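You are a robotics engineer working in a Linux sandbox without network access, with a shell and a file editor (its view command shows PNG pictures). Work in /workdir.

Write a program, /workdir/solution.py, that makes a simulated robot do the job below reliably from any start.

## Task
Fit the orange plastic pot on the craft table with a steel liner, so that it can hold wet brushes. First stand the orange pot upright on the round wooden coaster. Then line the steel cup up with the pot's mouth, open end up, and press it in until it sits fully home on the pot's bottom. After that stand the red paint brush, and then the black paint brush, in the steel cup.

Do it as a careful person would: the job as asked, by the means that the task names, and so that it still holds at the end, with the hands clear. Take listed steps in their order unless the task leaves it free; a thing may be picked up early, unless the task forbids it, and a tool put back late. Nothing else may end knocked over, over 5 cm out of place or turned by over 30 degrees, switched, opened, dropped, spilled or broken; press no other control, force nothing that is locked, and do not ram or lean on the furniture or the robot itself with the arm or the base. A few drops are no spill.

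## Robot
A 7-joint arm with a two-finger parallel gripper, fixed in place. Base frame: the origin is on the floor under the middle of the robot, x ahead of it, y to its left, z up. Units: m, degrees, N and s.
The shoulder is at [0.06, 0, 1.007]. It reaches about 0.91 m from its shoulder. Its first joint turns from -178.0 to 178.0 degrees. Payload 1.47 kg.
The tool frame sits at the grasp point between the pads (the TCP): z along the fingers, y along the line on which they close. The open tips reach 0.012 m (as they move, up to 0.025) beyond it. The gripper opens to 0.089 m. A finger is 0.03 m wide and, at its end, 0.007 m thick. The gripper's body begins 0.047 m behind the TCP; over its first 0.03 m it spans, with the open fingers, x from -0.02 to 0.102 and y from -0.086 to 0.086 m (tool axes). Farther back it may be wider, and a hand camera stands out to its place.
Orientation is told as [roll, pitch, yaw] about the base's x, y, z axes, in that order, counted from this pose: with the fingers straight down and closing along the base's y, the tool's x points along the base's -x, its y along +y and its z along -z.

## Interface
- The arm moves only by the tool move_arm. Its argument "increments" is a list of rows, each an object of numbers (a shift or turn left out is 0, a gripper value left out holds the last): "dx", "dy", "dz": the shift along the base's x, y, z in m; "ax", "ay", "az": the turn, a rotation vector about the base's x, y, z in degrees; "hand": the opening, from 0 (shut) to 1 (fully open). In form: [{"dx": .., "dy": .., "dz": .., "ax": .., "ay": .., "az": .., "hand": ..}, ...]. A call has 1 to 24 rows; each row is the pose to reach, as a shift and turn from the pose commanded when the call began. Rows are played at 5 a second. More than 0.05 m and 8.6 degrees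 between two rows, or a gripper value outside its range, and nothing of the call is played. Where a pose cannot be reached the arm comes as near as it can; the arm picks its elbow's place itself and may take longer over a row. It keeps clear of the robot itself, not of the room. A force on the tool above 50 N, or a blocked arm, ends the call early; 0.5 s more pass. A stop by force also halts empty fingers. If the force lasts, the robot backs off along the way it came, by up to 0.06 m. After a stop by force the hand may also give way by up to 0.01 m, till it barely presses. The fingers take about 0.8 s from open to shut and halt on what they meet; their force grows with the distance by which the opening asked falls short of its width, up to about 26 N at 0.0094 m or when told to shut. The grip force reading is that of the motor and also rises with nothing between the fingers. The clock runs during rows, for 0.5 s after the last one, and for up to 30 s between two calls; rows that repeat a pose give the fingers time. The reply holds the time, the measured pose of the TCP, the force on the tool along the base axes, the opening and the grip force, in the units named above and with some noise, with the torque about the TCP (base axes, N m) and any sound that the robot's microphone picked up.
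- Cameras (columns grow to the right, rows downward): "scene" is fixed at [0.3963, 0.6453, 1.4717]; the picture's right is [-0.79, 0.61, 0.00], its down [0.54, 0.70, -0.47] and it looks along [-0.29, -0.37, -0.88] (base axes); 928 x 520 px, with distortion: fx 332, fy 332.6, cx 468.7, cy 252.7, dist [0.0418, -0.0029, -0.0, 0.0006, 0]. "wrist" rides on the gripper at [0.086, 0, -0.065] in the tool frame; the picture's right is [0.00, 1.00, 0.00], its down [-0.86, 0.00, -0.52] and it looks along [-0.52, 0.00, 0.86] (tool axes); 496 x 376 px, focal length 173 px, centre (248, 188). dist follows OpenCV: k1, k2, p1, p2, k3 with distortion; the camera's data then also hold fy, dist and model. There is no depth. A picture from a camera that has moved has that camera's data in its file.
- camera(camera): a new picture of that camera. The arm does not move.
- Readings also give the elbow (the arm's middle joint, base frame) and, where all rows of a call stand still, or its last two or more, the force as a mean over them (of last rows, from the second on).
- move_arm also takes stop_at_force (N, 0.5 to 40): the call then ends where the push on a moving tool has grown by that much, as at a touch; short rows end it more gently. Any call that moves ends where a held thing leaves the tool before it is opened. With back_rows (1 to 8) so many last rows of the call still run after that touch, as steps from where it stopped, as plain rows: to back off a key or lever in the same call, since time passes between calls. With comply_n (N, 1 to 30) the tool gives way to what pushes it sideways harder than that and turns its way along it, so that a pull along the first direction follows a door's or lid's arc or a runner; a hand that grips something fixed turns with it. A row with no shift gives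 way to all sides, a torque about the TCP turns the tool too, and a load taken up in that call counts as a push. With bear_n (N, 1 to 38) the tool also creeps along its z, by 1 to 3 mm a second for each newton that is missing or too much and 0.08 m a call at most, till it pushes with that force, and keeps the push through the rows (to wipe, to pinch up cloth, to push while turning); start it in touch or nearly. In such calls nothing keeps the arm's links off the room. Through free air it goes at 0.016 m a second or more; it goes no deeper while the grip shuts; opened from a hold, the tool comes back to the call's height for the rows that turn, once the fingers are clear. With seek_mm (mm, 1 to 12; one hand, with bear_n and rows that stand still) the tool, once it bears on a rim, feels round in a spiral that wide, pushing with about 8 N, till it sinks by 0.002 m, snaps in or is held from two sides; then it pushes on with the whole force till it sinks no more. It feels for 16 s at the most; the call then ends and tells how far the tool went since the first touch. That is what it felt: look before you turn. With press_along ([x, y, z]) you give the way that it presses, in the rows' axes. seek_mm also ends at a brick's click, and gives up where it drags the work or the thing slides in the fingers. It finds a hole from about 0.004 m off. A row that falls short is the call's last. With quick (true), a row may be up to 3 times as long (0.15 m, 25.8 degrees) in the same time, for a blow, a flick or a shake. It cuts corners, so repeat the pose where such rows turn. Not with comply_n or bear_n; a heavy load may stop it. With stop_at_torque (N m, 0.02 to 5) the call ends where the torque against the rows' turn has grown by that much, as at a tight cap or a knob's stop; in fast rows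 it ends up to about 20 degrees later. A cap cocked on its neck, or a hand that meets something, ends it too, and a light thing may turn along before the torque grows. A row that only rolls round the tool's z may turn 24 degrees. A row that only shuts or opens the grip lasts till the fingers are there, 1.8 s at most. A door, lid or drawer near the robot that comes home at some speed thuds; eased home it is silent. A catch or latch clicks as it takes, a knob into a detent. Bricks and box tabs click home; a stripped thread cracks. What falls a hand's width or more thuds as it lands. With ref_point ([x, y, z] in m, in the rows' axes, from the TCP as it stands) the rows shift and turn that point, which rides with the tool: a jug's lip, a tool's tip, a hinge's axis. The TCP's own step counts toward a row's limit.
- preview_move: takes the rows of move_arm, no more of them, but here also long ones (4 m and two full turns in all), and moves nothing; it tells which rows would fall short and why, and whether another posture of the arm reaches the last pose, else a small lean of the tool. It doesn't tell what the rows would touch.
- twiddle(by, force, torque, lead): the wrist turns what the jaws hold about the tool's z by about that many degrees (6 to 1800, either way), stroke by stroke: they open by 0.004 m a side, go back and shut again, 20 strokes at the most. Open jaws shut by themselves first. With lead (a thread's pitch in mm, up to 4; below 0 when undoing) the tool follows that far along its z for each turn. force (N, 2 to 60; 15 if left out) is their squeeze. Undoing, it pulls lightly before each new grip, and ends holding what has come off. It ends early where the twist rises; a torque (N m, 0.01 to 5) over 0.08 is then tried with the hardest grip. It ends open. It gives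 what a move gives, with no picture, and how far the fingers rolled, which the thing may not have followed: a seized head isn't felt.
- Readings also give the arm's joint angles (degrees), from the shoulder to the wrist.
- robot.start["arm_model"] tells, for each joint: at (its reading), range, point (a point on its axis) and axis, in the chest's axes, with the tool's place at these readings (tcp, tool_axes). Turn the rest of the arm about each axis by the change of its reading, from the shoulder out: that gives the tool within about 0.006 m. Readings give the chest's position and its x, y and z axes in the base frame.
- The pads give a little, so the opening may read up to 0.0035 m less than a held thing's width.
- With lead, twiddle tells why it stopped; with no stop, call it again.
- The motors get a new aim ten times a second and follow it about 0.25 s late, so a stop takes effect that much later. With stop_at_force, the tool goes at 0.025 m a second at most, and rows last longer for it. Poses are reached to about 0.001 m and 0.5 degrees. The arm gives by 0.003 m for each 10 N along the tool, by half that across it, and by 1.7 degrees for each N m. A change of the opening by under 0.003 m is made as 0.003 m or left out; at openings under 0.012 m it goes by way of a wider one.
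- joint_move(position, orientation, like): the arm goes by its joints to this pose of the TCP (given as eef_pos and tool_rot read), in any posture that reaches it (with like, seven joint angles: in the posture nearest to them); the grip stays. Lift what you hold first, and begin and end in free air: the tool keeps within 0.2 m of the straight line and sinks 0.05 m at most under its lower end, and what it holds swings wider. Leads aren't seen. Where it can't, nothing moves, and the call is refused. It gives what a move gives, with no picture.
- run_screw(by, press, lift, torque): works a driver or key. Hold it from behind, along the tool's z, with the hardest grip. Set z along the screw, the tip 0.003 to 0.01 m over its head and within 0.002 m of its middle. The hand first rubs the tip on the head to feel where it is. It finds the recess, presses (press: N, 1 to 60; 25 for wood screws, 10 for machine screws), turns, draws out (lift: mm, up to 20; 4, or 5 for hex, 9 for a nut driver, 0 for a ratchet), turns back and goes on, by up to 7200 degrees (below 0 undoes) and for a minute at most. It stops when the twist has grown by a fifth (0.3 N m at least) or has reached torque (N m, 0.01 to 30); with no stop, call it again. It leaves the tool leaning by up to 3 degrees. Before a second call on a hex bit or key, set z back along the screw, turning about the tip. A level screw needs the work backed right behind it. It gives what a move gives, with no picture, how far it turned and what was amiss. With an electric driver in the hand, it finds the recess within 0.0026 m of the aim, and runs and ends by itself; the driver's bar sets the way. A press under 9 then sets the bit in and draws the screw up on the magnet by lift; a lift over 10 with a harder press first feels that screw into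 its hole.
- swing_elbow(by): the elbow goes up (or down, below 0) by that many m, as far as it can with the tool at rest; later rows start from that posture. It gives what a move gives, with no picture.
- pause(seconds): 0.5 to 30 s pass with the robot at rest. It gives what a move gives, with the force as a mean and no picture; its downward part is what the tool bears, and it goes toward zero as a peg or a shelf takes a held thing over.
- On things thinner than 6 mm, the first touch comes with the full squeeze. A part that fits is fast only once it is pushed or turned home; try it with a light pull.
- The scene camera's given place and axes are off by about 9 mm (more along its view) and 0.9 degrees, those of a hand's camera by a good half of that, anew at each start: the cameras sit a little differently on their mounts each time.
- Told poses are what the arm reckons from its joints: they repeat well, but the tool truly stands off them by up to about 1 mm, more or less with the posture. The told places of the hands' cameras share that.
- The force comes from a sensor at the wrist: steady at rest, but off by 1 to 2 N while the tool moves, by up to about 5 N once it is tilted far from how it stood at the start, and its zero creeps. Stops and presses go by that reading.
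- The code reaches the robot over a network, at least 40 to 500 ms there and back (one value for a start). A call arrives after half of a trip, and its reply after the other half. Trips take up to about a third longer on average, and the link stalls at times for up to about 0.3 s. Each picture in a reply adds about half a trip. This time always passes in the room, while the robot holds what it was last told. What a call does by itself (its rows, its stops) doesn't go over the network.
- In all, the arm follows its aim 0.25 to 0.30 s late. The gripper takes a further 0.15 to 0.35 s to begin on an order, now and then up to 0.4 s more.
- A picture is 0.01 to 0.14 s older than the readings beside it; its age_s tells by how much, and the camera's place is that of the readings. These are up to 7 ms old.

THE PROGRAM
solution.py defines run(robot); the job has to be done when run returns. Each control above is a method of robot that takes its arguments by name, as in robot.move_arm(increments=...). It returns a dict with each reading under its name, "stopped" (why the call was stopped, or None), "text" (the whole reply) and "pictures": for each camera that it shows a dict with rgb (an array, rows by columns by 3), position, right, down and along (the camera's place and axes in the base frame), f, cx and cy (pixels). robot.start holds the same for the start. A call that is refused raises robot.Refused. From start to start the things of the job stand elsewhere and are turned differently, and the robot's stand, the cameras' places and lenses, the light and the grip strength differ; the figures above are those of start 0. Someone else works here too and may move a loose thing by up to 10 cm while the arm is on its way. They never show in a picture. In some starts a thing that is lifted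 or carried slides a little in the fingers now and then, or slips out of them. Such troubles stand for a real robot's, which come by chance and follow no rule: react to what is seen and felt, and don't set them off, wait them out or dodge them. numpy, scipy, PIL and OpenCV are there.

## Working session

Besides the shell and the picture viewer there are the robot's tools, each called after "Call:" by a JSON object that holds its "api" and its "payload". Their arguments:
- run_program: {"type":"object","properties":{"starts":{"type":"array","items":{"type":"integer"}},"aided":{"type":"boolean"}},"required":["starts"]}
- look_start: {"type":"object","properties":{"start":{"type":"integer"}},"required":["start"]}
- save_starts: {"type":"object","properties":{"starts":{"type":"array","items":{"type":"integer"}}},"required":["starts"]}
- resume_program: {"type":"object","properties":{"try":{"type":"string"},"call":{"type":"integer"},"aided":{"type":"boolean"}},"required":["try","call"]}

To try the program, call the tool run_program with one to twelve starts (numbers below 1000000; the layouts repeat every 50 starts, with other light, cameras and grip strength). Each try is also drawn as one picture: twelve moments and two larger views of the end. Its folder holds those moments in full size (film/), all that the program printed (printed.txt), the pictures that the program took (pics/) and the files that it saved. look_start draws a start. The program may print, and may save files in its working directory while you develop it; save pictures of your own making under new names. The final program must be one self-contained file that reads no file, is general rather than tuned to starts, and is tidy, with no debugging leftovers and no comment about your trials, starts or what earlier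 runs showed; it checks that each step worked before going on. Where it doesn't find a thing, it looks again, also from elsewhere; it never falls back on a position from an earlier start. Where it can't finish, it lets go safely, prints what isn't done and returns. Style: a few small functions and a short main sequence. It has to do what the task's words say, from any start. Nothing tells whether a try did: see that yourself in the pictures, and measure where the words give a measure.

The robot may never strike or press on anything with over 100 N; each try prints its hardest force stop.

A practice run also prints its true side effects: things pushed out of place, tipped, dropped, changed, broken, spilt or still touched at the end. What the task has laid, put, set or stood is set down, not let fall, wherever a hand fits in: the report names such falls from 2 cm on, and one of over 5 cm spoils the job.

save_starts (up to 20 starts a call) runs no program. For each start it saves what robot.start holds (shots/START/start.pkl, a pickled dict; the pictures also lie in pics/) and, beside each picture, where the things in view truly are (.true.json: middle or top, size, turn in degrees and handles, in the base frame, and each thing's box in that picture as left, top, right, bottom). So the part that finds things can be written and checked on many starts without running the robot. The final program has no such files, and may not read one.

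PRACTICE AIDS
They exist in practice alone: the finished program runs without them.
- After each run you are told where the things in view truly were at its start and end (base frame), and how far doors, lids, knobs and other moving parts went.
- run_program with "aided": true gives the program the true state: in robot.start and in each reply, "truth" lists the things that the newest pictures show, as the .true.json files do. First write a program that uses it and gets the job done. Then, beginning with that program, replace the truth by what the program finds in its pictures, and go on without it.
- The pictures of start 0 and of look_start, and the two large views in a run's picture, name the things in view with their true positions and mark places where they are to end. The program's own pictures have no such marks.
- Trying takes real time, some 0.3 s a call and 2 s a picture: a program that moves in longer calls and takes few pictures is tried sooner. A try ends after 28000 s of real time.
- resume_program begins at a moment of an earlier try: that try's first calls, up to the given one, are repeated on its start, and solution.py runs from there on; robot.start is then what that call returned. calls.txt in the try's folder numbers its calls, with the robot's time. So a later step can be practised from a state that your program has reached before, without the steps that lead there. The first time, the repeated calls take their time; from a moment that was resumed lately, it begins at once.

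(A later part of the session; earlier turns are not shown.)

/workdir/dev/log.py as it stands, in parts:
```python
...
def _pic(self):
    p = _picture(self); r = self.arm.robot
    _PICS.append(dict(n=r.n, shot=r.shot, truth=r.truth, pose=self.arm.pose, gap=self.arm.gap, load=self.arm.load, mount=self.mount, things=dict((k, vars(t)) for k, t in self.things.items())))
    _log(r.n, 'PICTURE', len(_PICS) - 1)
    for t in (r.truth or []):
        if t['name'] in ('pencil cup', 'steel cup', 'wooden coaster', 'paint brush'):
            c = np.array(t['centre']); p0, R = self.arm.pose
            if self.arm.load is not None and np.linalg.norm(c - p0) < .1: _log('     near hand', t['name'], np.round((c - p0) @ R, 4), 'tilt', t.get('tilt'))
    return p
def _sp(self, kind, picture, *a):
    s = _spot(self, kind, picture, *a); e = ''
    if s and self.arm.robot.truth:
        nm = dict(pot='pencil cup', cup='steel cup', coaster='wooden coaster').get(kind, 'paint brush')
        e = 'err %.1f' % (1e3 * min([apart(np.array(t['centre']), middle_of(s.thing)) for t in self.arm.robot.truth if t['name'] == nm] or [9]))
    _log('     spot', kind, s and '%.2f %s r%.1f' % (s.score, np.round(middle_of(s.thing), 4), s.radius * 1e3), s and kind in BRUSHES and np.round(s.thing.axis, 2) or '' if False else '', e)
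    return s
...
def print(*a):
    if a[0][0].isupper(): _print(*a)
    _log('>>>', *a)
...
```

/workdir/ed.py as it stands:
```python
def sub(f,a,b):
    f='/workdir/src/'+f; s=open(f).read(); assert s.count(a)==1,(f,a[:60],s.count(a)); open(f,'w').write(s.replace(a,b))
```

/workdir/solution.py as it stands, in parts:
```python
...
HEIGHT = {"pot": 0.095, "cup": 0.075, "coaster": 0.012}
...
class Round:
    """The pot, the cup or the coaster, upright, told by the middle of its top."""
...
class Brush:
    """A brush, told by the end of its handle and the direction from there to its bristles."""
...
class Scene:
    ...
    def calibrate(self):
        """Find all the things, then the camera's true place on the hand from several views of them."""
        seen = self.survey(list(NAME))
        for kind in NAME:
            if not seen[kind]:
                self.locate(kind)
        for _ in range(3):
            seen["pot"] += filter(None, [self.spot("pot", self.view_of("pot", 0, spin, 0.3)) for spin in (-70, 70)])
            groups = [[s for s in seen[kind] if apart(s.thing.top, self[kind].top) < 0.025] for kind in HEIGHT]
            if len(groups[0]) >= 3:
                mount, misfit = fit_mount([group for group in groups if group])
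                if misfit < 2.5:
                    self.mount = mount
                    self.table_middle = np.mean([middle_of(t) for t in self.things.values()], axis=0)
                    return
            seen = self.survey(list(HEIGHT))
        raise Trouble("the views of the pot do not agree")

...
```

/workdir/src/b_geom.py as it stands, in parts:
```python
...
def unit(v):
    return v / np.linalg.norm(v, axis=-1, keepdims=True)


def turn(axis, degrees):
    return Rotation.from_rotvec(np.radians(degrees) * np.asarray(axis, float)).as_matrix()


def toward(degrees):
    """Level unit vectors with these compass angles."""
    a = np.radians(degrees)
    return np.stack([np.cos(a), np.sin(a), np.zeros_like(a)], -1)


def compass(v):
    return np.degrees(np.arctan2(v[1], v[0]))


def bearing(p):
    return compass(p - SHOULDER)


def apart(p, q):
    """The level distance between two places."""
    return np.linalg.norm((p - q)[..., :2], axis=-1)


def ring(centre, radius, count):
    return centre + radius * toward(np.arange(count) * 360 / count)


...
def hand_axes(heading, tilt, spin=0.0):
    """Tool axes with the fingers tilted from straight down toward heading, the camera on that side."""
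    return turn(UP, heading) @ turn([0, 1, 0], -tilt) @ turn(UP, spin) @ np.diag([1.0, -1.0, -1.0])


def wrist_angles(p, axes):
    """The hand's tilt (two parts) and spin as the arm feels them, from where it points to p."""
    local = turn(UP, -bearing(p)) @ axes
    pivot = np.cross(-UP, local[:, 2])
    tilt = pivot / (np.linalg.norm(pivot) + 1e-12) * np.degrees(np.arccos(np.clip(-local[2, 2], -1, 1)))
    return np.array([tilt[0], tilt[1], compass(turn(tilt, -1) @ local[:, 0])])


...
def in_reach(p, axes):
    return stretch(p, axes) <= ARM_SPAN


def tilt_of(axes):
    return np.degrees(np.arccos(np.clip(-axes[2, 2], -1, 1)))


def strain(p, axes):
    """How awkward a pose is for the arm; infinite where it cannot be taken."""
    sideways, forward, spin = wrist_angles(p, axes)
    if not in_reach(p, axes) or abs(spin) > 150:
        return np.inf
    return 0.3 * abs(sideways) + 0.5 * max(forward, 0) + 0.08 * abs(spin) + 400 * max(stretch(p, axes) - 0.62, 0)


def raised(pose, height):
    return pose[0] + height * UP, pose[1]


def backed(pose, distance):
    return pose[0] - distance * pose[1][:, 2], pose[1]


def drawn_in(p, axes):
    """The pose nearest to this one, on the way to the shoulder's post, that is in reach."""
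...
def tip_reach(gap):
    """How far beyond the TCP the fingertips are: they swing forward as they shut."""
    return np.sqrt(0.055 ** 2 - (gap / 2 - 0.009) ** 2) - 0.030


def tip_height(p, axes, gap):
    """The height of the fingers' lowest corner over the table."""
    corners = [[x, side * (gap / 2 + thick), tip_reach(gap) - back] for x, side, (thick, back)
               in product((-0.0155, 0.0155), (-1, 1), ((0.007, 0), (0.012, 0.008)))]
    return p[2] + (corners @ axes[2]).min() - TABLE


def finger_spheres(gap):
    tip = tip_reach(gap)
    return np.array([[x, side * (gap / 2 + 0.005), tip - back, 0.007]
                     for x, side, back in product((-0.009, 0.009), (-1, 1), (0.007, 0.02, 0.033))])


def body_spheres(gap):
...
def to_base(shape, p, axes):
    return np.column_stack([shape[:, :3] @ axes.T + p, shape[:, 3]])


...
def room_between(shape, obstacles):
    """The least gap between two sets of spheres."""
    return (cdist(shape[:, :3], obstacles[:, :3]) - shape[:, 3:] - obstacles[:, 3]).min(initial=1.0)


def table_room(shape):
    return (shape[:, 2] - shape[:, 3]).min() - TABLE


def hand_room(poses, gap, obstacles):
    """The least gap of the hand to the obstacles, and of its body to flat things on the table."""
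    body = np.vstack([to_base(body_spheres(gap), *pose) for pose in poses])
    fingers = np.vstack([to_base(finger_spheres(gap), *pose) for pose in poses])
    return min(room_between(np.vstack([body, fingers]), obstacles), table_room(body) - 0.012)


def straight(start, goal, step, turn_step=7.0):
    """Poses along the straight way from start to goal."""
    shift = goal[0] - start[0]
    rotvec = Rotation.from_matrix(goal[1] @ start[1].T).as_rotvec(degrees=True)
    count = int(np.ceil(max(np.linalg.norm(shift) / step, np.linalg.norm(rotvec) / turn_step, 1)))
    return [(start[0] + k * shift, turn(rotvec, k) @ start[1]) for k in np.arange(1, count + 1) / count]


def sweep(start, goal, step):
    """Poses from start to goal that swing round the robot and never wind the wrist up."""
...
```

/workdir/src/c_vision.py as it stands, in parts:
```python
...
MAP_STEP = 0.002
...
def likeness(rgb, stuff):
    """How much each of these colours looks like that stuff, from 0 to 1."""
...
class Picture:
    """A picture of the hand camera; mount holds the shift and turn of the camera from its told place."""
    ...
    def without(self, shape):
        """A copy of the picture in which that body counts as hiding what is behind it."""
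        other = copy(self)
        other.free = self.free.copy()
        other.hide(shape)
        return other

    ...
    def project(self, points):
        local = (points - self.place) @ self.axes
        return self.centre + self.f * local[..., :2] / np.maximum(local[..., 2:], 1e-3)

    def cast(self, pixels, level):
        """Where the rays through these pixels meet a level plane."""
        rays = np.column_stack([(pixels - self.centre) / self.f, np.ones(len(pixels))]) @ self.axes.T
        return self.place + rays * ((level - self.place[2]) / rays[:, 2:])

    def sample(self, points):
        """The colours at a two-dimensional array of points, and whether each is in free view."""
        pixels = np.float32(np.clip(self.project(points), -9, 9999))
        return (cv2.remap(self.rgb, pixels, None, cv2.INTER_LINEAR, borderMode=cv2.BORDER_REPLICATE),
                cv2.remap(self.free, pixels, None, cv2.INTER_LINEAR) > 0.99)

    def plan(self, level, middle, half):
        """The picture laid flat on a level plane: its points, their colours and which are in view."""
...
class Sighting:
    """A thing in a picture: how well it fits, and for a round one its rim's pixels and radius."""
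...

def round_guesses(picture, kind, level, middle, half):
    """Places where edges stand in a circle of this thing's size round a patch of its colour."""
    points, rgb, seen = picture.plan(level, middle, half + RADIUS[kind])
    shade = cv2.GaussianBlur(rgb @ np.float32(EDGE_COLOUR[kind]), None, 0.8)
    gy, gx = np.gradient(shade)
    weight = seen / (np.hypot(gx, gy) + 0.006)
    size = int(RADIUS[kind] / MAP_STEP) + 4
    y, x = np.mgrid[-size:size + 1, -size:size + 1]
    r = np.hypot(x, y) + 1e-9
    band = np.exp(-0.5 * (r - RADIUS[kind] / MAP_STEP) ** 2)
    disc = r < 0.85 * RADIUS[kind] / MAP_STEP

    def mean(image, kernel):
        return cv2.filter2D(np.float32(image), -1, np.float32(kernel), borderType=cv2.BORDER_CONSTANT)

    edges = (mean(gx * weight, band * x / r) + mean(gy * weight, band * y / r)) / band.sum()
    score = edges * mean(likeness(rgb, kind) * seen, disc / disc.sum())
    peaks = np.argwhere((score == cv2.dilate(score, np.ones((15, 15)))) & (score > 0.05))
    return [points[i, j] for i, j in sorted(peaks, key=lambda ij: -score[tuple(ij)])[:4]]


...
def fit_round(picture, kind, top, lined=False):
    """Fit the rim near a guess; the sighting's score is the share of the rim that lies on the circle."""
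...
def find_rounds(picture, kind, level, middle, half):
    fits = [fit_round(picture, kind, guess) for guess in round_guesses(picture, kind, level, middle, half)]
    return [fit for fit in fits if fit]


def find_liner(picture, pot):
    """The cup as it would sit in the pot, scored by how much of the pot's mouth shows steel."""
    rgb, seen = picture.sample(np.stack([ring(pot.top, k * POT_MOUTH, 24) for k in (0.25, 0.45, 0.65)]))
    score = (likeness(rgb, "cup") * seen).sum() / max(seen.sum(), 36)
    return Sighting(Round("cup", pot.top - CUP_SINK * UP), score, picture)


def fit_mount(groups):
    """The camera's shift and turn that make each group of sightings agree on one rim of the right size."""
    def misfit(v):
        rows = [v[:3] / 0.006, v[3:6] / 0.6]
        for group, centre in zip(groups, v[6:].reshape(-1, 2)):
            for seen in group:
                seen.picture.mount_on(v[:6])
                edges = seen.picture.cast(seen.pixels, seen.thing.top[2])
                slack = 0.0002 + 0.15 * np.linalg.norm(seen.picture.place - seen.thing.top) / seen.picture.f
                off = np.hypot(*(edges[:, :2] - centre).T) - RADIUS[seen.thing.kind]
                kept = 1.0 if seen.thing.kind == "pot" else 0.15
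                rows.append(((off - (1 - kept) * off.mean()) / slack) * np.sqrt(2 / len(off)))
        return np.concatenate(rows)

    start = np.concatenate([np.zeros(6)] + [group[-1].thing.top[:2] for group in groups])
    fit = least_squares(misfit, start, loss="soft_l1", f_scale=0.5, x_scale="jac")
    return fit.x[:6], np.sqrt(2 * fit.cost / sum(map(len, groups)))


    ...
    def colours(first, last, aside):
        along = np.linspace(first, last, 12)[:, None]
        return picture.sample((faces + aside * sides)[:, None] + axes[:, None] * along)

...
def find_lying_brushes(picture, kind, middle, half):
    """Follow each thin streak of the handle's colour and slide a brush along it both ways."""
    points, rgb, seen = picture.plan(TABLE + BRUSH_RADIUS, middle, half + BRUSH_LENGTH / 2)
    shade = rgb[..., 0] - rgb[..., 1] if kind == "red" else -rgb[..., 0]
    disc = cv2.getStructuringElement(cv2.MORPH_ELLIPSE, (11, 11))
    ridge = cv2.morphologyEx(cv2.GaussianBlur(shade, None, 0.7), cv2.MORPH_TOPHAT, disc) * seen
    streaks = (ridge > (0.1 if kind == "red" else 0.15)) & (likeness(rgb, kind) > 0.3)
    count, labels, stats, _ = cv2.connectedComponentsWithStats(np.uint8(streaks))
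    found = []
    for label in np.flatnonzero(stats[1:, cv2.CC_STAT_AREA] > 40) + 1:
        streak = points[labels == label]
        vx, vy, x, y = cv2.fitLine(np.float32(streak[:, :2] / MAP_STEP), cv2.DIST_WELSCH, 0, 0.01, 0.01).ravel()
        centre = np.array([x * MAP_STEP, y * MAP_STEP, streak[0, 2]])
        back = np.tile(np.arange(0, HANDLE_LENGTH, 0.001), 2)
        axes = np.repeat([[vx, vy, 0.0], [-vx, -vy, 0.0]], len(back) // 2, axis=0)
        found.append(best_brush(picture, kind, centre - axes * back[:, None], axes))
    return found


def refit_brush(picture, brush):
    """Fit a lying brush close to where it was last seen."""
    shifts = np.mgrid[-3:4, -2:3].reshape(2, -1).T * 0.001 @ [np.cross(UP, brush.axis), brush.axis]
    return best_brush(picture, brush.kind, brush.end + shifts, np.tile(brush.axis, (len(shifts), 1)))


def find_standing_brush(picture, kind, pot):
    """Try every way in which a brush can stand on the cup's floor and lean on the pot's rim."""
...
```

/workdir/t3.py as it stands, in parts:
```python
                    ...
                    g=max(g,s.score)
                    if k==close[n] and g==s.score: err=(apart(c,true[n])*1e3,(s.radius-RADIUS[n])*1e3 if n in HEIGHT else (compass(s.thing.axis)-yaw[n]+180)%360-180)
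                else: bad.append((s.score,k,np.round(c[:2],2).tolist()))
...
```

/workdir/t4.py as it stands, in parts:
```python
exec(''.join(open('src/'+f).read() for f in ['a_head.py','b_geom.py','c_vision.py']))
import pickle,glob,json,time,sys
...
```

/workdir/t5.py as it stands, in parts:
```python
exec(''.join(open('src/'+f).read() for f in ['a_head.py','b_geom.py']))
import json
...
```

```bash
cd /workdir; cp -r src src_v1; cat > src/a_head.py <<'E'
"""Stand the orange pot on the coaster, line it with the steel cup, and stand both brushes in it."""
from collections import Counter
from copy import copy
from dataclasses import dataclass
from itertools import product

import cv2
import numpy as np
from scipy.ndimage import maximum_filter1d
from scipy.optimize import least_squares, minimize
from scipy.spatial import ConvexHull
from scipy.spatial.distance import cdist
from scipy.spatial.transform import Rotation

# ---------------------------------------------------------------- dimensions (m, degrees, N)

UP = np.array([0.0, 0.0, 1.0])
TABLE = 0.74
SHOULDER = np.array([0.06, 0.0, 1.007])
ARM_SPAN = 0.640                          # shoulder to wrist, a little short of straight
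WRIST_BACK, WRIST_SIDE = 0.2467, 0.076    # the wrist's place, from the TCP
LENS = np.array([0.086, 0.0, -0.065])     # the hand camera, in the tool frame
FULL_GAP = 0.089

NAME = {"pot": "orange pot", "coaster": "coaster", "cup": "steel cup", "red": "red brush", "black": "black brush"}
ROUNDS, BRUSHES = ("pot", "cup", "coaster"), ("red", "black")
BRUSH_RADIUS, HANDLE_LENGTH = 0.0053, 0.145
LENGTH = {"pot": 0.095, "cup": 0.075, "coaster": 0.012, "red": 0.2, "black": 0.2}
RADIUS = {"pot": 0.040, "cup": 0.035, "coaster": 0.053, "red": BRUSH_RADIUS, "black": BRUSH_RADIUS}
FOOT_RADIUS = {**RADIUS, "pot": 0.0365, "cup": 0.028, "coaster": 0.055}
POT_FLOOR, POT_MOUTH = 0.004, 0.0375      # thickness of the bottom, inner radius of the rim
CUP_SINK = LENGTH["pot"] - POT_FLOOR - LENGTH["cup"]   # the liner's rim under the pot's
CUP_FLOOR = 0.006                         # the liner's floor over the pot's foot


class Trouble(Exception):
    """A step went wrong; the message says how."""


@dataclass
class Thing:
    """A thing of the job: the middle of its foot (a brush's is the handle's end) and the way to its top."""
    kind: str
    foot: np.ndarray
    axis: np.ndarray

    def at(self, along):
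        return self.foot + np.multiply.outer(along, self.axis)

    @property
    def top(self):
        return self.at(LENGTH[self.kind])

    @property
    def middle(self):
        return self.at(LENGTH[self.kind] / 2)

    @property
    def stands(self):
        return self.axis[2] > 0.7

    def spheres(self):
        """Its shape as rows of x, y, z and radius."""
        length = LENGTH[self.kind]
        if self.kind in BRUSHES:
            return spheres(self.at(np.linspace(0.004, length, 25)), BRUSH_RADIUS)
        count, around = 2 if self.kind == "coaster" else 5, ring(0, 1, 20) @ frame_on(self.axis).T
        radii = np.linspace(FOOT_RADIUS[self.kind], RADIUS[self.kind], count) - 0.002
        return spheres(np.vstack([self.at(along) + r * around
                                  for along, r in zip(np.linspace(0.002, length - 0.002, count), radii)]), 0.002)


def upright(kind, top):
    return Thing(kind, top - LENGTH[kind] * UP, UP)


def lying(kind, middle, heading):
    """A thing on its side on the table."""
    axis = unit(LENGTH[kind] * toward(heading) + (RADIUS[kind] - FOOT_RADIUS[kind]) * UP)
    middle = np.array([*middle[:2], TABLE + (RADIUS[kind] + FOOT_RADIUS[kind]) / 2])
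    return Thing(kind, middle - LENGTH[kind] / 2 * axis, axis)


E
python3 - <<'E'
import re,sys
sys.path.insert(0,'/workdir')
from ed import sub
for f in ('c_vision.py','e_scene.py','f_plan.py','g_steps.py'):
    s=open('/workdir/src/'+f).read()
    s=s.replace('Round(','upright(').replace('Brush(','Thing(').replace('in HEIGHT','in ROUNDS').replace('list(HEIGHT)','ROUNDS').replace('HEIGHT[','LENGTH[').replace('.end ','.foot ').replace('.end,','.foot,').replace('BRUSH_LENGTH','LENGTH[kind]')
    open('/workdir/src/'+f,'w').write(s)
sub('b_geom.py','''def ring(centre''','''def frame_on(axis):
    """Axes whose third is this one."""
    first = unit(np.cross(np.eye(3)[np.abs(axis).argmin()], axis))
    return np.column_stack([first, np.cross(axis, first), axis])


def ring(centre''')
sub('c_vision.py','''def fit_mount(groups):''','''def outline_fit(picture, vessel):
    """How much more a band just inside a vessel's outline has its colour than one just outside."""
    hull = cv2.convexHull(np.float32(picture.project(vessel.spheres()[:, :3])))[:, 0]
    way = np.cumsum(np.linalg.norm(hull - np.roll(hull, 1, 0), axis=1))
    spots = np.linspace(0, way[-1], 80, endpoint=False)
    edge = np.column_stack([np.interp(spots, way, side, period=way[-1]) for side in hull.T])
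    scales = np.array([0.7, 0.8, 0.88, 0.96, 1.04, 1.12, 1.2, 1.3])[:, None, None]
    rgb, seen = picture.colours(edge.mean(0) + scales * (edge - edge.mean(0)))
    alike, seen = likeness(rgb, vessel.kind), seen.all(0)
    return (alike[:4].mean(0) - alike[4:].mean(0))[seen].sum() / max(seen.sum(), 50)


def find_tipped(picture, kind, middle, half):
    """Fit the outline of a vessel on its side to each lone patch of its colour."""
    points, rgb, seen = picture.plan(TABLE + RADIUS[kind], middle, half + RADIUS[kind])
    stuff, size = np.float32(likeness(rgb, kind) * seen), RADIUS[kind] / MAP_STEP
    lone = cv2.GaussianBlur(stuff, None, 0.6 * size) - cv2.GaussianBlur(stuff, None, 1.8 * size)
    found = []
    for guess in best_peaks(points, lone, 0.25):
        def misfit(v):
            return -outline_fit(picture, lying(kind, guess + 0.003 * np.array([*v[:2], 0]), 10 * v[2]))
        first = min(range(0, 36, 2), key=lambda heading: misfit([0, 0, heading]))
        starts = [[0, 0, first + more] + np.eye(4, 3) for more in (0, 9, 18, 27)]
        fit = min((minimize(misfit, start[3], method="Nelder-Mead",
                            options={"initial_simplex": start, "xatol": 0.1}) for start in starts), key=lambda f: f.fun)
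        found.append(Sighting(lying(kind, guess + 0.003 * np.array([*fit.x[:2], 0]), 10 * fit.x[2]), -fit.fun, picture))
    return found


def fit_mount(groups):''')
sub('c_vision.py','''    def sample(self, points):
        """The colours at a two-dimensional array of points, and whether each is in free view."""
        pixels = np.float32(np.clip(self.project(points), -9, 9999))
        return (cv2.remap(self.rgb, pixels, None, cv2.INTER_LINEAR, borderMode=cv2.BORDER_REPLICATE),
                cv2.remap(self.free, pixels, None, cv2.INTER_LINEAR) > 0.99)
''','''    def colours(self, pixels):
        """The colours at a two-dimensional array of pixels, and whether each is in free view."""
        pixels = np.float32(np.clip(pixels, -9, 9999))
        return (cv2.remap(self.rgb, pixels, None, cv2.INTER_LINEAR, borderMode=cv2.BORDER_REPLICATE),
                cv2.remap(self.free, pixels, None, cv2.INTER_LINEAR) > 0.99)

    def sample(self, points):
        return self.colours(self.project(points))
''')
sub('c_vision.py','''    score = edges * mean(likeness(rgb, kind) * seen, disc / disc.sum())
    peaks = np.argwhere((score == cv2.dilate(score, np.ones((15, 15)))) & (score > 0.05))
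    return [points[i, j] for i, j in sorted(peaks, key=lambda ij: -score[tuple(ij)])[:4]]
''','''    return best_peaks(points, edges * mean(likeness(rgb, kind) * seen, disc / disc.sum()), 0.05)
''')
sub('c_vision.py','''def round_guesses(''','''def best_peaks(points, score, least):
    peaks = np.argwhere((score == cv2.dilate(score, np.ones((15, 15)))) & (score > least))
    return [points[i, j] for i, j in sorted(peaks, key=lambda ij: -score[tuple(ij)])[:4]]


def round_guesses(''')
E
cat > src/d_arm.py <<'E'
# ---------------------------------------------------------------- the arm

LEVEL_HAND = np.diag([-1.0, 1.0, -1.0])   # the tool's axes at roll, pitch and yaw zero


def rows_for(start, poses):
    names = ("dx", "dy", "dz", "ax", "ay", "az")
    return [dict(zip(names, map(float, [*(p - start[0]),
                                        *Rotation.from_matrix(axes @ start[1].T).as_rotvec(degrees=True)])))
            for p, axes in poses]


def in_hand(thing, pose):
    return Thing(thing.kind, (thing.foot - pose[0]) @ pose[1], thing.axis @ pose[1])


def in_room(held, pose):
    return Thing(held.kind, pose[0] + pose[1] @ held.foot, pose[1] @ held.axis)


class Arm:
    """Moves by poses in the base frame; a pose is the TCP's place and the tool's axes."""

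    def __init__(self, robot):
        self.robot, self.state = robot, robot.start
        self.held = None                        # what the fingers have taken, in the tool frame
        self.taken_at, self.held_gap = None, 0  # the pose and the gap with which they took it

    @property
    def pose(self):
        turned = Rotation.from_euler("xyz", self.state["tool_rot"], degrees=True).as_matrix()
        return np.array(self.state["eef_pos"]), turned @ LEVEL_HAND

    @property
    def gap(self):
        return self.state["finger_gap"]

    @property
    def slipped(self):
        return bool(self.held) and ("left the tool" in (self.state["stopped"] or "") or self.gap < self.held_gap - 0.007)

    def play(self, poses, **options):
        """Follow the poses; tells whether something stopped the arm."""
        poses = [pose for leg in zip([self.pose] + poses, poses + poses[-1:]) for pose in straight(*leg, 0.04, 7.5)]
        while poses:
            if len(straight(self.pose, poses[0], 0.049, 8.5)) > 1:
                raise Trouble("the arm fell behind its path")
            self.state = self.robot.move_arm(increments=rows_for(self.pose, poses[:24]), **options)
            if self.slipped:
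                raise Trouble(f"the {NAME[self.held.kind]} slipped out of the fingers")
            if self.state["stopped"]:
                return True
            poses = poses[24:]
        return False

    def follow(self, poses):
        """Go through free air and make sure of the arrival."""
        if self.play(poses):
            raise Trouble("the arm was stopped on its way")
        for _ in range(2):
            if len(straight(self.pose, poses[-1], 0.0015, 1.0)) > 1:
                self.play(straight(self.pose, poses[-1], 0.02))
        if len(straight(self.pose, poses[-1], 0.004, 3.0)) > 1:
            raise Trouble("the arm did not reach its aim")

    def line(self, pose, step=0.02):
        self.follow([drawn_in(*on_way) for on_way in straight(self.pose, pose, step)])

    def feel(self, pose, force, step=0.004):
        """Creep toward a pose; tells whether the hand met something on the way, which it then barely touches."""
        if self.play(straight(self.pose, pose, step), stop_at_force=force):
            return True
        held_up = np.linalg.norm(self.pose[0] - pose[0]) > 0.0025
        if held_up:
            self.state = self.robot.move_arm(increments=rows_for(pose, straight(pose, self.pose, 0.02)))
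        return held_up

    def room(self, poses, obstacles):
        room = hand_room(poses, self.gap, obstacles)
        if self.held:
            load = np.vstack([in_room(self.held, pose).spheres() for pose in poses])
            room = min(room, room_between(load, obstacles), table_room(load))
        return room

    def route(self, goal, obstacles):
        """A way to goal that rises only as high as the hand and its load need to clear the obstacles."""
        def lowest(p, axes):
            for level in np.arange(TABLE + 0.34, floor, -0.01):
                if self.room([drawn_in(np.array([*p[:2], level - 0.01]), axes)], obstacles) < 0.02:
                    return level
            return floor

        step, floor = (0.02, TABLE) if self.held else (0.035, TABLE + 0.15)
        poses = sweep(self.pose, goal, step)
        levels = [max(lowest(p, axes), floor if self.held else p[2]) for p, axes in poses[1:-1]]
        levels = maximum_filter1d([poses[0][0][2], *levels, goal[0][2]], 3)
        poses = [self.pose] + [(np.array([*p[:2], level]), axes) for (p, axes), level in zip(poses, levels)] + [goal]
        return [drawn_in(*pose) for leg in zip(poses, poses[1:]) for pose in straight(*leg, 1.5 * step, 7.5)]

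    def travel(self, goal, obstacles):
        self.follow(self.route(goal, obstacles))

    def can_follow(self, *legs):
        """Ask the robot whether it would reach all along these runs of poses."""
        picks = [np.unique(np.linspace(len(leg) - 1, 0, 24 // len(legs), endpoint=False, dtype=int)) for leg in legs]
        poses = [leg[k] for leg, picked in zip(legs, picks) for k in picked]
        return "fall short" not in self.robot.preview_move(increments=rows_for(self.pose, poses))["text"]

    def open_to(self, gap):
        self.state = self.robot.move_arm(increments=[{"hand": float(min(gap / FULL_GAP, 1))}])

    def take(self, thing):
        """Shut the fingers on a thing and make sure by their gap that they have it."""
        self.open_to(0)
        if not 2 * FOOT_RADIUS[thing.kind] - 0.004 < self.gap < 2 * RADIUS[thing.kind] + 0.005:
            self.open_to(max(self.gap, 2 * RADIUS[thing.kind]) + 0.018)
            raise Trouble(f"the fingers missed the {NAME[thing.kind]}")
        self.held, self.taken_at, self.held_gap = in_hand(thing, self.pose), self.pose, self.gap

    def let_go(self):
        """Open the fingers and draw them back."""
        self.held = None
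        self.open_to(self.gap + 0.02)
        self.line(backed(self.pose, 0.05))

    def go_aloft(self, pose, obstacles):
        """Rise, then go to a high pose by the joints, which also sets the elbow up and unwinds the wrist."""
        if self.pose[0][2] < pose[0][2] - 0.02:
            self.line(raised(self.pose, pose[0][2] - self.pose[0][2]), 0.035)
        angles = Rotation.from_matrix(pose[1] @ LEVEL_HAND).as_euler("xyz", degrees=True)
        try:
            self.state = self.robot.joint_move(position=pose[0].tolist(), orientation=angles.tolist(),
                                               like=[float(bearing(pose[0])), 0, 0, 80, 0, 50, 0])
        except self.robot.Refused:
            self.travel(pose, obstacles)


E
cat > src/e_scene.py <<'E'
# ---------------------------------------------------------------- keeping track of the things

GOOD_FIT = 0.55


def view_pose(p, spin=0.0, height=0.4):
    """A pose with the camera this high over the table at p, or as near to that as the arm reaches."""
    lens = np.array([*p[:2], TABLE + height])
    for tilt in range(30, 56, 5):
        axes = hand_axes(bearing(p), tilt, spin)
        if in_reach(lens - axes @ LENS, axes):
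            break
    return drawn_in(lens - axes @ LENS, axes)


def best_of(sightings):
    return max((seen for seen in sightings if seen and seen.score >= GOOD_FIT), key=lambda s: s.score, default=None)


class Scene:
    """Where the things are, kept up to date with the hand camera."""

    def __init__(self, arm):
        self.arm, self.mount, self.things = arm, np.zeros(6), {}
        self.ground = None      # the part of the table that the things spanned at first
        self.pressed = False    # whether the cup has been felt to sit on the pot's bottom

    def __getitem__(self, kind):
        return self.things[kind]

    def obstacles(self, *but):
        return np.vstack([np.empty((0, 4))] + [t.spheres() for kind, t in self.things.items() if kind not in but])

    def at_pot(self, kind, within=0.03):
        """Whether the pot stands, and this thing was last seen upright under it or in it."""
        both = [self.things.get(name) for name in (kind, "pot")]
        return all(thing and thing.stands for thing in both) and apart(both[0].foot, both[1].foot) < within

    def picture(self):
        arm = self.arm
        hand = np.vstack([finger_spheres(arm.gap), body_spheres(arm.gap)[:4]])
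        shapes = [hand[hand[:, 1] > 0], hand[hand[:, 1] < 0]] + ([arm.held.spheres()] if arm.held else [])
        shot = arm.robot.camera(camera="wrist")["pictures"]["wrist"]
        return Picture(shot, self.mount, [to_base(shape, *arm.pose) for shape in shapes])

    def pots(self, picture, middle, half):
        """The pot, bare or with the cup in it, each time fitted at the height at which it would stand."""
        level = TABLE + LENGTH["pot"] + self.at_pot("coaster", 0.05) * LENGTH["coaster"]
        guesses = [(top, False) for top in round_guesses(picture, "pot", level, middle, half)]
        guesses += [(top, True) for top in round_guesses(picture, "cup", level - CUP_SINK, middle, half)]
        guesses += [(self["pot"].top, True)] if self.at_pot("cup") else []
        for top, lined in guesses:
            on_coaster = "coaster" in self.things and apart(top, self["coaster"].top) < 0.05
            level = TABLE + LENGTH["pot"] + on_coaster * LENGTH["coaster"]
            if not lined:
                top = picture.cast(picture.project(top[None]), level)[0]
            yield fit_round(picture, "pot", np.array([*top[:2], level]), lined)

    def sightings(self, kind, picture, middle, half):
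        """What a picture shows of a thing, on the table or at the pot."""
        if kind == "pot":
            return self.pots(picture, middle, half)
        if kind == "coaster":
            if "pot" in self.things and not self.arm.held:
                picture = picture.without(self["pot"].spheres())
            guesses = round_guesses(picture, kind, TABLE + LENGTH[kind], middle, half)
            guesses += [self[kind].top] if kind in self.things else []
            return [fit_round(picture, kind, top) for top in guesses]
        if kind == "cup":
            found = find_rounds(picture, kind, TABLE + LENGTH[kind], middle, half)
            if self.at_pot("pot"):
                found = [seen for seen in found if apart(seen.thing.top, self["pot"].top) > 0.05]
                found.append(find_liner(picture, self["pot"]))
            return found
        if kind in self.things and not self[kind].stands and picture.place[2] < TABLE + 0.2:
            return [refit_brush(picture, self[kind])]
        found = find_lying_brushes(picture, kind, middle, half)
        if self.at_pot("cup") and apart(middle, self["pot"].top) < half + 0.05:
            found.append(find_standing_brush(picture, kind, self["pot"]))
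        return found

    def spot(self, kind, picture, middle=None, half=0.16):
        """Find a thing in a picture, by default round its last place, and note where it is."""
        middle = self[kind].middle if middle is None else middle
        best = best_of(self.sightings(kind, picture, middle, half))
        if not best and kind in ("pot", "cup") and self.ground:
            best = best_of(find_tipped(picture, kind, middle, min(half, 0.3)))
        if best:
            self.things[kind] = best.thing
        return best

    def view(self, p, spin=0.0, height=0.4):
        if self.arm.gap < 0.08:
            self.arm.open_to(FULL_GAP)
        self.arm.go_aloft(view_pose(p, spin, height), self.obstacles())
        return self.picture()

    def survey(self, kinds):
        """Sweep over the table, outward from what is known, till these things are found; gives their sightings."""
        seen = {kind: [] for kind in kinds}
        start = bearing(self.arm.pose[0])
        places = [(side, 0.56) for side in range(-105, 106, 35)] + [(side, 0.42) for side in range(-87, 88, 35)]
        for count in range(9):
            if count >= 2 and all(seen.values()):
                break
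            aim = np.mean([bearing(thing.middle) for thing in self.things.values()] or [start / 2])
            side, radius = min(places, key=lambda place: abs(place[0] - aim) + 35 * (place[1] < 0.5))
            places.remove((side, radius))
            picture = self.view(SHOULDER + radius * toward(side))
            for kind in kinds:
                seen[kind] += filter(None, [self.spot(kind, picture, picture.place, 0.55)])
                if seen[kind]:
                    self.things[kind] = best_of(seen[kind]).thing
        return seen

    def view_of(self, kind, back, spin=0.0, height=0.4):
        p = self[kind].middle
        return self.view(p - back * toward(bearing(p) + spin), spin, height)

    def locate(self, kind):
        """Look at a thing from close by; failing that from other sides, then all over the table."""
        for _ in range(2):
            for back, spin in ((0.05, 0), (0.12, 50), (0.12, -50)):
                if kind in self.things and self.spot(kind, self.view_of(kind, back, spin)):
                    return self[kind]
            if not self.survey([kind])[kind]:
                break
        raise Trouble(f"the {NAME[kind]} is not to be found")

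    def calibrate(self):
        """Find all the things, then the camera's true place on the hand from several views of them."""
        seen = self.survey(NAME)
        for kind in NAME:
            if not seen[kind]:
                self.locate(kind)
        for _ in range(3):
            seen["pot"] += filter(None, [self.spot("pot", self.view_of("pot", 0, spin, 0.3)) for spin in (-70, 70)])
            groups = [[s for s in seen[kind] if apart(s.thing.top, self[kind].top) < 0.025] for kind in ROUNDS]
            if len(groups[0]) >= 3:
                mount, misfit = fit_mount([group for group in groups if group])
                if misfit < 2.5:
                    self.mount, self.ground = mount, ConvexHull(self.obstacles()[:, :2])
                    return
            seen = self.survey(ROUNDS)
        raise Trouble("the views of the pot do not agree")

    def inspect(self):
        """Look the pot over, with what should be under it and in it."""
        kinds = ["pot"] + [kind for kind in NAME if kind != "pot" and self.at_pot(kind, 0.08)]
        picture = self.view_of("pot", 0.09)
        for kind in kinds:
            if not self.spot(kind, picture):
                self.locate(kind)
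        self.pressed &= self.at_pot("cup")


E
cat > src/f_plan.py <<'E'
# ---------------------------------------------------------------- choosing poses

GRIP_DEPTH = {"pot": 0.028, "cup": 0.012}     # how far the fingertips reach down an upright vessel's wall
PINCH_GAP = 0.028                             # the opening with which the fingers come down round a brush


def cheapest_first(options):
    """Those of the options (each a tuple, led by its cost) that can be had at all, in order."""
    return sorted((option for option in options if option[0] < np.inf), key=lambda option: option[0])


def crowding(room):
    """What it costs to have only this much room; infinite where it is too little."""
    return np.inf if room < 0.003 else 2000 * max(0.025 - room, 0)


def vessel_pose(kind, top, offset, tilt):
    axes = hand_axes(bearing(top) + offset, tilt)
    return top - GRIP_DEPTH[kind] * UP - tip_reach(2 * RADIUS[kind]) * axes[:, 2], axes


def best_heading(kind, top, tilt, lift, obstacles):
    """The cheapest way to hold a vessel at top and lift it: its cost and the heading's offset."""
    def cost(offset):
        pose = vessel_pose(kind, top, offset, tilt)
        return (max(strain(*pose), strain(*raised(pose, lift)))
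                + crowding(hand_room([pose, backed(pose, 0.04)], FULL_GAP, obstacles)))
    return min((cost(offset), offset) for offset in range(-90, 91, 15))


def plan_vessel(vessel, goal, lift, obstacles):
    """The one tilt and the two headings with which to take an upright vessel and to set it down at goal."""
    plans = []
    for tilt in range(0, 61, 5):
        (here, take), (there, put) = (best_heading(vessel.kind, top, tilt, height, obstacles)
                                      for top, height in ((vessel.top, 0.04), (goal, lift)))
        plans.append((here + there + 0.5 * tilt, tilt, take, put))
    if min(plans)[0] == np.inf:
        raise Trouble(f"there is no way to carry the {NAME[vessel.kind]}")
    return min(plans)[1:]


def open_gap(kind):
    return PINCH_GAP if kind in BRUSHES else FULL_GAP


def pinch_pose(thing, grip, gap=None, height=0.0):
    """The pose for a grip (along, pitch, roll, spin) on a lying thing, or that much short of it.

    The fingertips reach down to the table beside a brush, and a little past a vessel's axis."""
    (along, pitch, roll, spin), gap = grip, gap or 2 * RADIUS[thing.kind]
    axes = turn(thing.axis, roll) @ hand_axes(compass(-thing.axis), pitch, spin)
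    pose = thing.at(along) - tip_reach(gap) * axes[:, 2], axes
    return backed(pose, height + (tip_height(*pose, gap) / axes[2, 2] if thing.kind in BRUSHES else -0.013))


def raising_grips(kind):
    """Grips with which a lying thing can be turned upright."""
    if kind in BRUSHES:
        return product([0.135], range(-10, 41, 10), range(-20, 21, 5), (0, 180))
    return product([LENGTH[kind] - 0.024], range(25, 56, 10), range(-40, 41, 10), (0, 180))


def shifting_grips(kind):
    """Grips with which a lying thing can be laid elsewhere."""
    alongs = (0.06, 0.1, 0.135, 0.03, 0.16) if kind in BRUSHES else [LENGTH[kind] / 2]
    return product(alongs, range(-45, 46, 15), range(-32, 33, 4 if kind in BRUSHES else 16), (0, 180))


def grip_cost(thing, grip, obstacles):
    pose = pinch_pose(thing, grip)
    cost = max(strain(*pose), strain(*raised(pose, 0.03))) + 0.05 * grip[3] + 100 * abs(grip[0] - LENGTH[thing.kind] / 2)
    if cost == np.inf:
        return cost
    room = hand_room([pose, backed(pose, 0.05)], open_gap(thing.kind), obstacles)
    return cost + crowding(room) + abs(grip[2]) * (1.0 if thing.kind in BRUSHES else 0.2)


def poses_for(held, goals, lift, obstacles, count):
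    """The cheapest poses that bring a held thing down from this high to one of the goals, with their costs."""
    options, chosen = [], []
    swings = [turn(UP, swing) @ frame_on(held.axis).T for swing in range(0, 360, 15)]
    for (cost, goal), swing in product(goals, swings):
        axes = frame_on(goal.axis) @ swing
        pose = goal.foot - axes @ held.foot, axes
        if tilt_of(axes) < 82 and tip_height(*pose, 2 * RADIUS[held.kind]) > -0.002:
            options.append((cost + max(strain(*pose), strain(*raised(pose, lift))) + 0.4 * tilt_of(axes), pose))
    for cost, pose in cheapest_first(options):
        if len(chosen) >= count and cost >= chosen[count - 1][0]:
            break
        path = [backed(pose, 0.04)] + [raised(pose, height) for height in np.arange(0, lift, 0.03)]
        chosen = cheapest_first(chosen + [(cost + crowding(hand_room(path, open_gap(held.kind), obstacles)), pose)])
    return chosen[:count]


def plan_lying(thing, grips, goals, lift, obstacles):
    """Grips on a lying thing, each with the pose in which it then is at a goal, the cheapest first."""
    puts, plans = {}, []
    for cost, grip in cheapest_first((grip_cost(thing, grip, obstacles), grip) for grip in grips):
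        unrolled = grip[:2] + grip[3:]
        if unrolled not in puts and len(puts) < 12:
            puts[unrolled] = poses_for(in_hand(thing, pinch_pose(thing, grip)), goals, lift, obstacles, 1)
        plans += [(cost + more, grip, pose) for more, pose in puts.get(unrolled, [])]
    return [plan[1:] for plan in cheapest_first(plans)]


def places_in_cup(scene, kind):
    """Ways for a brush to stand on the cup's floor, leaning almost on the pot's rim, with their costs."""
    pot, rise = scene["pot"], LENGTH["pot"] - CUP_FLOOR
    others, places = scene.obstacles(kind, *ROUNDS), []
    for lean, side in product((12, 20), bearing(pot.top) + np.arange(0, 360, 30)):
        foot = pot.foot + CUP_FLOOR * UP + (0.028 - rise * np.tan(np.radians(lean))) * toward(side)
        brush = Thing(kind, foot, turn(toward(side + 90), lean) @ UP)
        places.append((lean + 3000 * max(0.012 - room_between(brush.spheres(), others), 0), brush))
    return places


def places_on_table(scene, kind, standing):
    """Free places for a thing, upright or lying handy to be raised, with their costs."""
    obstacles, ground, places = scene.obstacles(kind), scene.ground, []
    spots = product(*(np.arange(low, high, 0.04) for low, high in zip(ground.min_bound, ground.max_bound)))
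    for (x, y), swing in product(spots, [0] if standing else range(-90, 91, 30)):
        spot = np.array([x, y, TABLE])
        thing = Thing(kind, spot, UP) if standing else lying(kind, spot, bearing(spot) + swing + 180 * (kind in ROUNDS))
        if kind in BRUSHES:
            thing = lying(kind, spot, bearing(spot) + np.sign(swing) * 30 + 180 + swing)
        shape = thing.spheres()
        outside = (shape[:, :2] @ ground.equations[:, :2].T + ground.equations[:, 2]).max()
        if outside < 0.01:
            pose = vessel_pose(kind, thing.top, 0, 15) if standing else pinch_pose(thing, (0.6 * LENGTH[kind], 25, 0, 0))
            cost = strain(*pose) + crowding(min(hand_room([pose], open_gap(kind), obstacles),
                                                room_between(shape, obstacles) - 0.02))
            places.append((cost + 300 * max(outside + 0.04, 0) + 50 * apart(spot, scene[kind].middle), thing))
    return cheapest_first(places)[:30]


E
cat > src/g_steps.py <<'E'
# ---------------------------------------------------------------- the steps

def approach(scene, kind, pose):
    """Hover just short of the pose for a thing, and make sure from there that it has not moved."""
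    was = scene[kind]
    scene.arm.travel(backed(pose, 0.05), scene.obstacles())
    if not scene.spot(kind, scene.picture()):
        raise Trouble(f"the {NAME[kind]} is no longer in its place")
    if max(np.linalg.norm(scene[kind].foot - was.foot), np.linalg.norm(scene[kind].top - was.top)) > 0.009:
        raise Trouble(f"the {NAME[kind]} has moved")
    return scene[kind]


def close_in(arm, thing, pose, distance):
    """Feel the open fingers the last of the way round a vessel, and take it."""
    arm.line(backed(pose, distance))
    if arm.feel(pose, 3, 0.005):
        raise Trouble(f"the fingers met something at the {NAME[thing.kind]}")
    arm.take(thing)


def pinch_brush(arm, brush, grip):
    """Feel for the table on both sides of a brush, and take it; a rolled hand has to sink as it shuts."""
    arm.line(pinch_pose(brush, grip, PINCH_GAP, 0.02))
    for gap in (PINCH_GAP, 0.019, 0.013) if abs(grip[2]) > 5 else (PINCH_GAP,):
        if gap < PINCH_GAP:
            arm.open_to(gap)
        arm.feel(pinch_pose(brush, grip, gap, -0.004), 3, 0.002)
        if tip_height(*arm.pose, gap) > 0.004:
            raise Trouble(f"the fingers met something at the {NAME[brush.kind]}")
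    if abs(grip[2]) > 15:
        arm.play([backed(arm.pose, -0.0012)])
    arm.take(brush)


def pick_upright(scene, kind, offset, tilt):
    arm = scene.arm
    vessel = approach(scene, kind, vessel_pose(kind, scene[kind].top, offset, tilt))
    close_in(arm, vessel, vessel_pose(kind, vessel.top, offset, tilt), GRIP_DEPTH[kind] + 0.012)
    arm.line(raised(arm.pose, 0.02), 0.01)


def pick_lying(scene, kind, grip):
    arm = scene.arm
    arm.open_to(open_gap(kind))
    thing = approach(scene, kind, pinch_pose(scene[kind], grip, None, 0 if kind in BRUSHES else 0.02))
    if kind in BRUSHES:
        pinch_brush(arm, thing, grip)
    else:
        close_in(arm, thing, pinch_pose(thing, grip), 0.04)
    arm.line(raised(arm.pose, 0.03), 0.01)


def lower(scene, pose, slack):
    """Let the held thing down till it rests at this pose, or at most slack over it, and let go."""
    arm = scene.arm
    touched = arm.feel(raised(pose, -0.008), 2.5)
    print("lower", arm.held.kind, touched, round((arm.pose[0][2] - pose[0][2]) * 1e3, 1))
    if not touched or arm.pose[0][2] > pose[0][2] + slack:
        raise Trouble(f"the {NAME[arm.held.kind]} did not come to rest where it should")
    scene.things[arm.held.kind] = in_room(arm.held, arm.pose)
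    arm.let_go()


def carry_upright(scene, kind, target, rise, lift):
    """Carry a vessel over a target, look whether that is still there, and let it down till its top is rise higher."""
    arm = scene.arm
    inside = [name for name in NAME if kind == "pot" and name != "coaster" and scene.at_pot(name)]
    tilt, take, put = plan_vessel(scene[kind], scene[target].top + rise * UP, lift, scene.obstacles("pot", "cup"))
    pick_upright(scene, kind, take, tilt)
    for _ in range(4):
        was = scene[target].top
        p, axes = raised(vessel_pose(kind, was + rise * UP, put, tilt), lift)
        aside = (0.04 if target == "coaster" else 0.07) * unit(axes[:, 0] * [1, 1, 0])
        arm.travel(drawn_in(p - aside, axes), scene.obstacles(kind, *inside))
        scene.picture()
        if not scene.spot(target, scene.picture()) or not scene[target].stands:
            raise Trouble(f"the {NAME[target]} is no longer in its place")
        if apart(scene[target].top, was) < 0.008:
            pose = vessel_pose(kind, scene[target].top + rise * UP, put, tilt)
            arm.line(raised(pose, lift))
            return lower(scene, pose, 0.015)
    raise Trouble(f"the {NAME[target]} does not keep still")


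def carry_lying(scene, kind, grips, goals, lift):
    """Take a lying thing to one of the goals; tells whether there was a way."""
    arm, obstacles = scene.arm, scene.obstacles(kind)
    for grip, put in plan_lying(scene[kind], grips, goals, lift, obstacles)[:8]:
        take = pinch_pose(scene[kind], grip)
        if arm.can_follow(arm.route(take, obstacles), sweep(raised(take, lift), put, 0.03)):
            break
    else:
        return False
    print("carry", kind, grip, np.round(wrist_angles(*take)), np.round(wrist_angles(*put)))
    pick_lying(scene, kind, grip)
    scene.picture()
    for _, put in poses_for(arm.held, goals, lift, obstacles, 8):
        route = arm.route(raised(put, lift), obstacles)
        if arm.can_follow(route, [put]):
            arm.follow(route)
            scene.picture()
            lower(scene, put, 0.025)
            return True
    raise Trouble(f"there is no way to set the {NAME[kind]} down")


def raise_up(scene, kind, goals, lift):
    """Stand a lying thing at one of the goals; if the arm cannot do that from where it lies, lay it handier."""
    if not (carry_lying(scene, kind, raising_grips(kind), goals, lift)
            or carry_lying(scene, kind, shifting_grips(kind), places_on_table(scene, kind, False), 0.03)):
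        raise Trouble(f"the {NAME[kind]} is out of reach")


def stand_pot(scene):
    scene.locate("coaster")
    if not scene.locate("pot").stands:
        return raise_up(scene, "pot", places_on_table(scene, "pot", True), 0.03)
    carry_upright(scene, "pot", "coaster", LENGTH["pot"], 0.025)


def press_cup(scene):
    """Push on the cup's rim with the shoulders of the half-open fingers till it sinks no more."""
    arm = scene.arm

    def pose_for(tilt):
        axes = hand_axes(bearing(scene["pot"].top), tilt)
        return scene["pot"].top - CUP_SINK * UP - 0.017 * axes[:, 2], axes

    tilt = next((t for t in range(0, 60, 3) if in_reach(*raised(pose_for(t), 0.03))), 60)
    approach(scene, "pot", backed(pose_for(tilt), 0.01))
    home = pose_for(tilt)
    arm.open_to(0.038)
    arm.line(raised(home, 0.03))
    for force in (15, 35):
        seated = arm.feel(raised(home, -0.035), force, 0.003) and abs(arm.pose[0][2] - home[0][2]) < 0.005
        print("press", tilt, force, seated, round((arm.pose[0][2] - home[0][2]) * 1e3, 1), arm.state["force"])
        if seated:
            break
    arm.line(raised(arm.pose, 0.004))
    arm.open_to(0.02)
    arm.line(raised(home, 0.05))
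    if not seated:
        raise Trouble("the cup does not sit on the pot's bottom")
    scene.pressed = True


def line_pot(scene):
    """Let the cup down into the pot till the fingertips that hold it meet the pot's rim, then press it home."""
    if not scene.at_pot("cup") and not scene.locate("cup").stands:
        return raise_up(scene, "cup", places_on_table(scene, "cup", True), 0.03)
    if not scene.at_pot("cup"):
        carry_upright(scene, "cup", "pot", GRIP_DEPTH["cup"], LENGTH["cup"] - GRIP_DEPTH["cup"] + 0.02)
    press_cup(scene)


def stand_brush(scene, kind):
    if not scene.locate(kind).stands:
        raise_up(scene, kind, places_in_cup(scene, kind), LENGTH["pot"] + 0.015)


def recover(scene):
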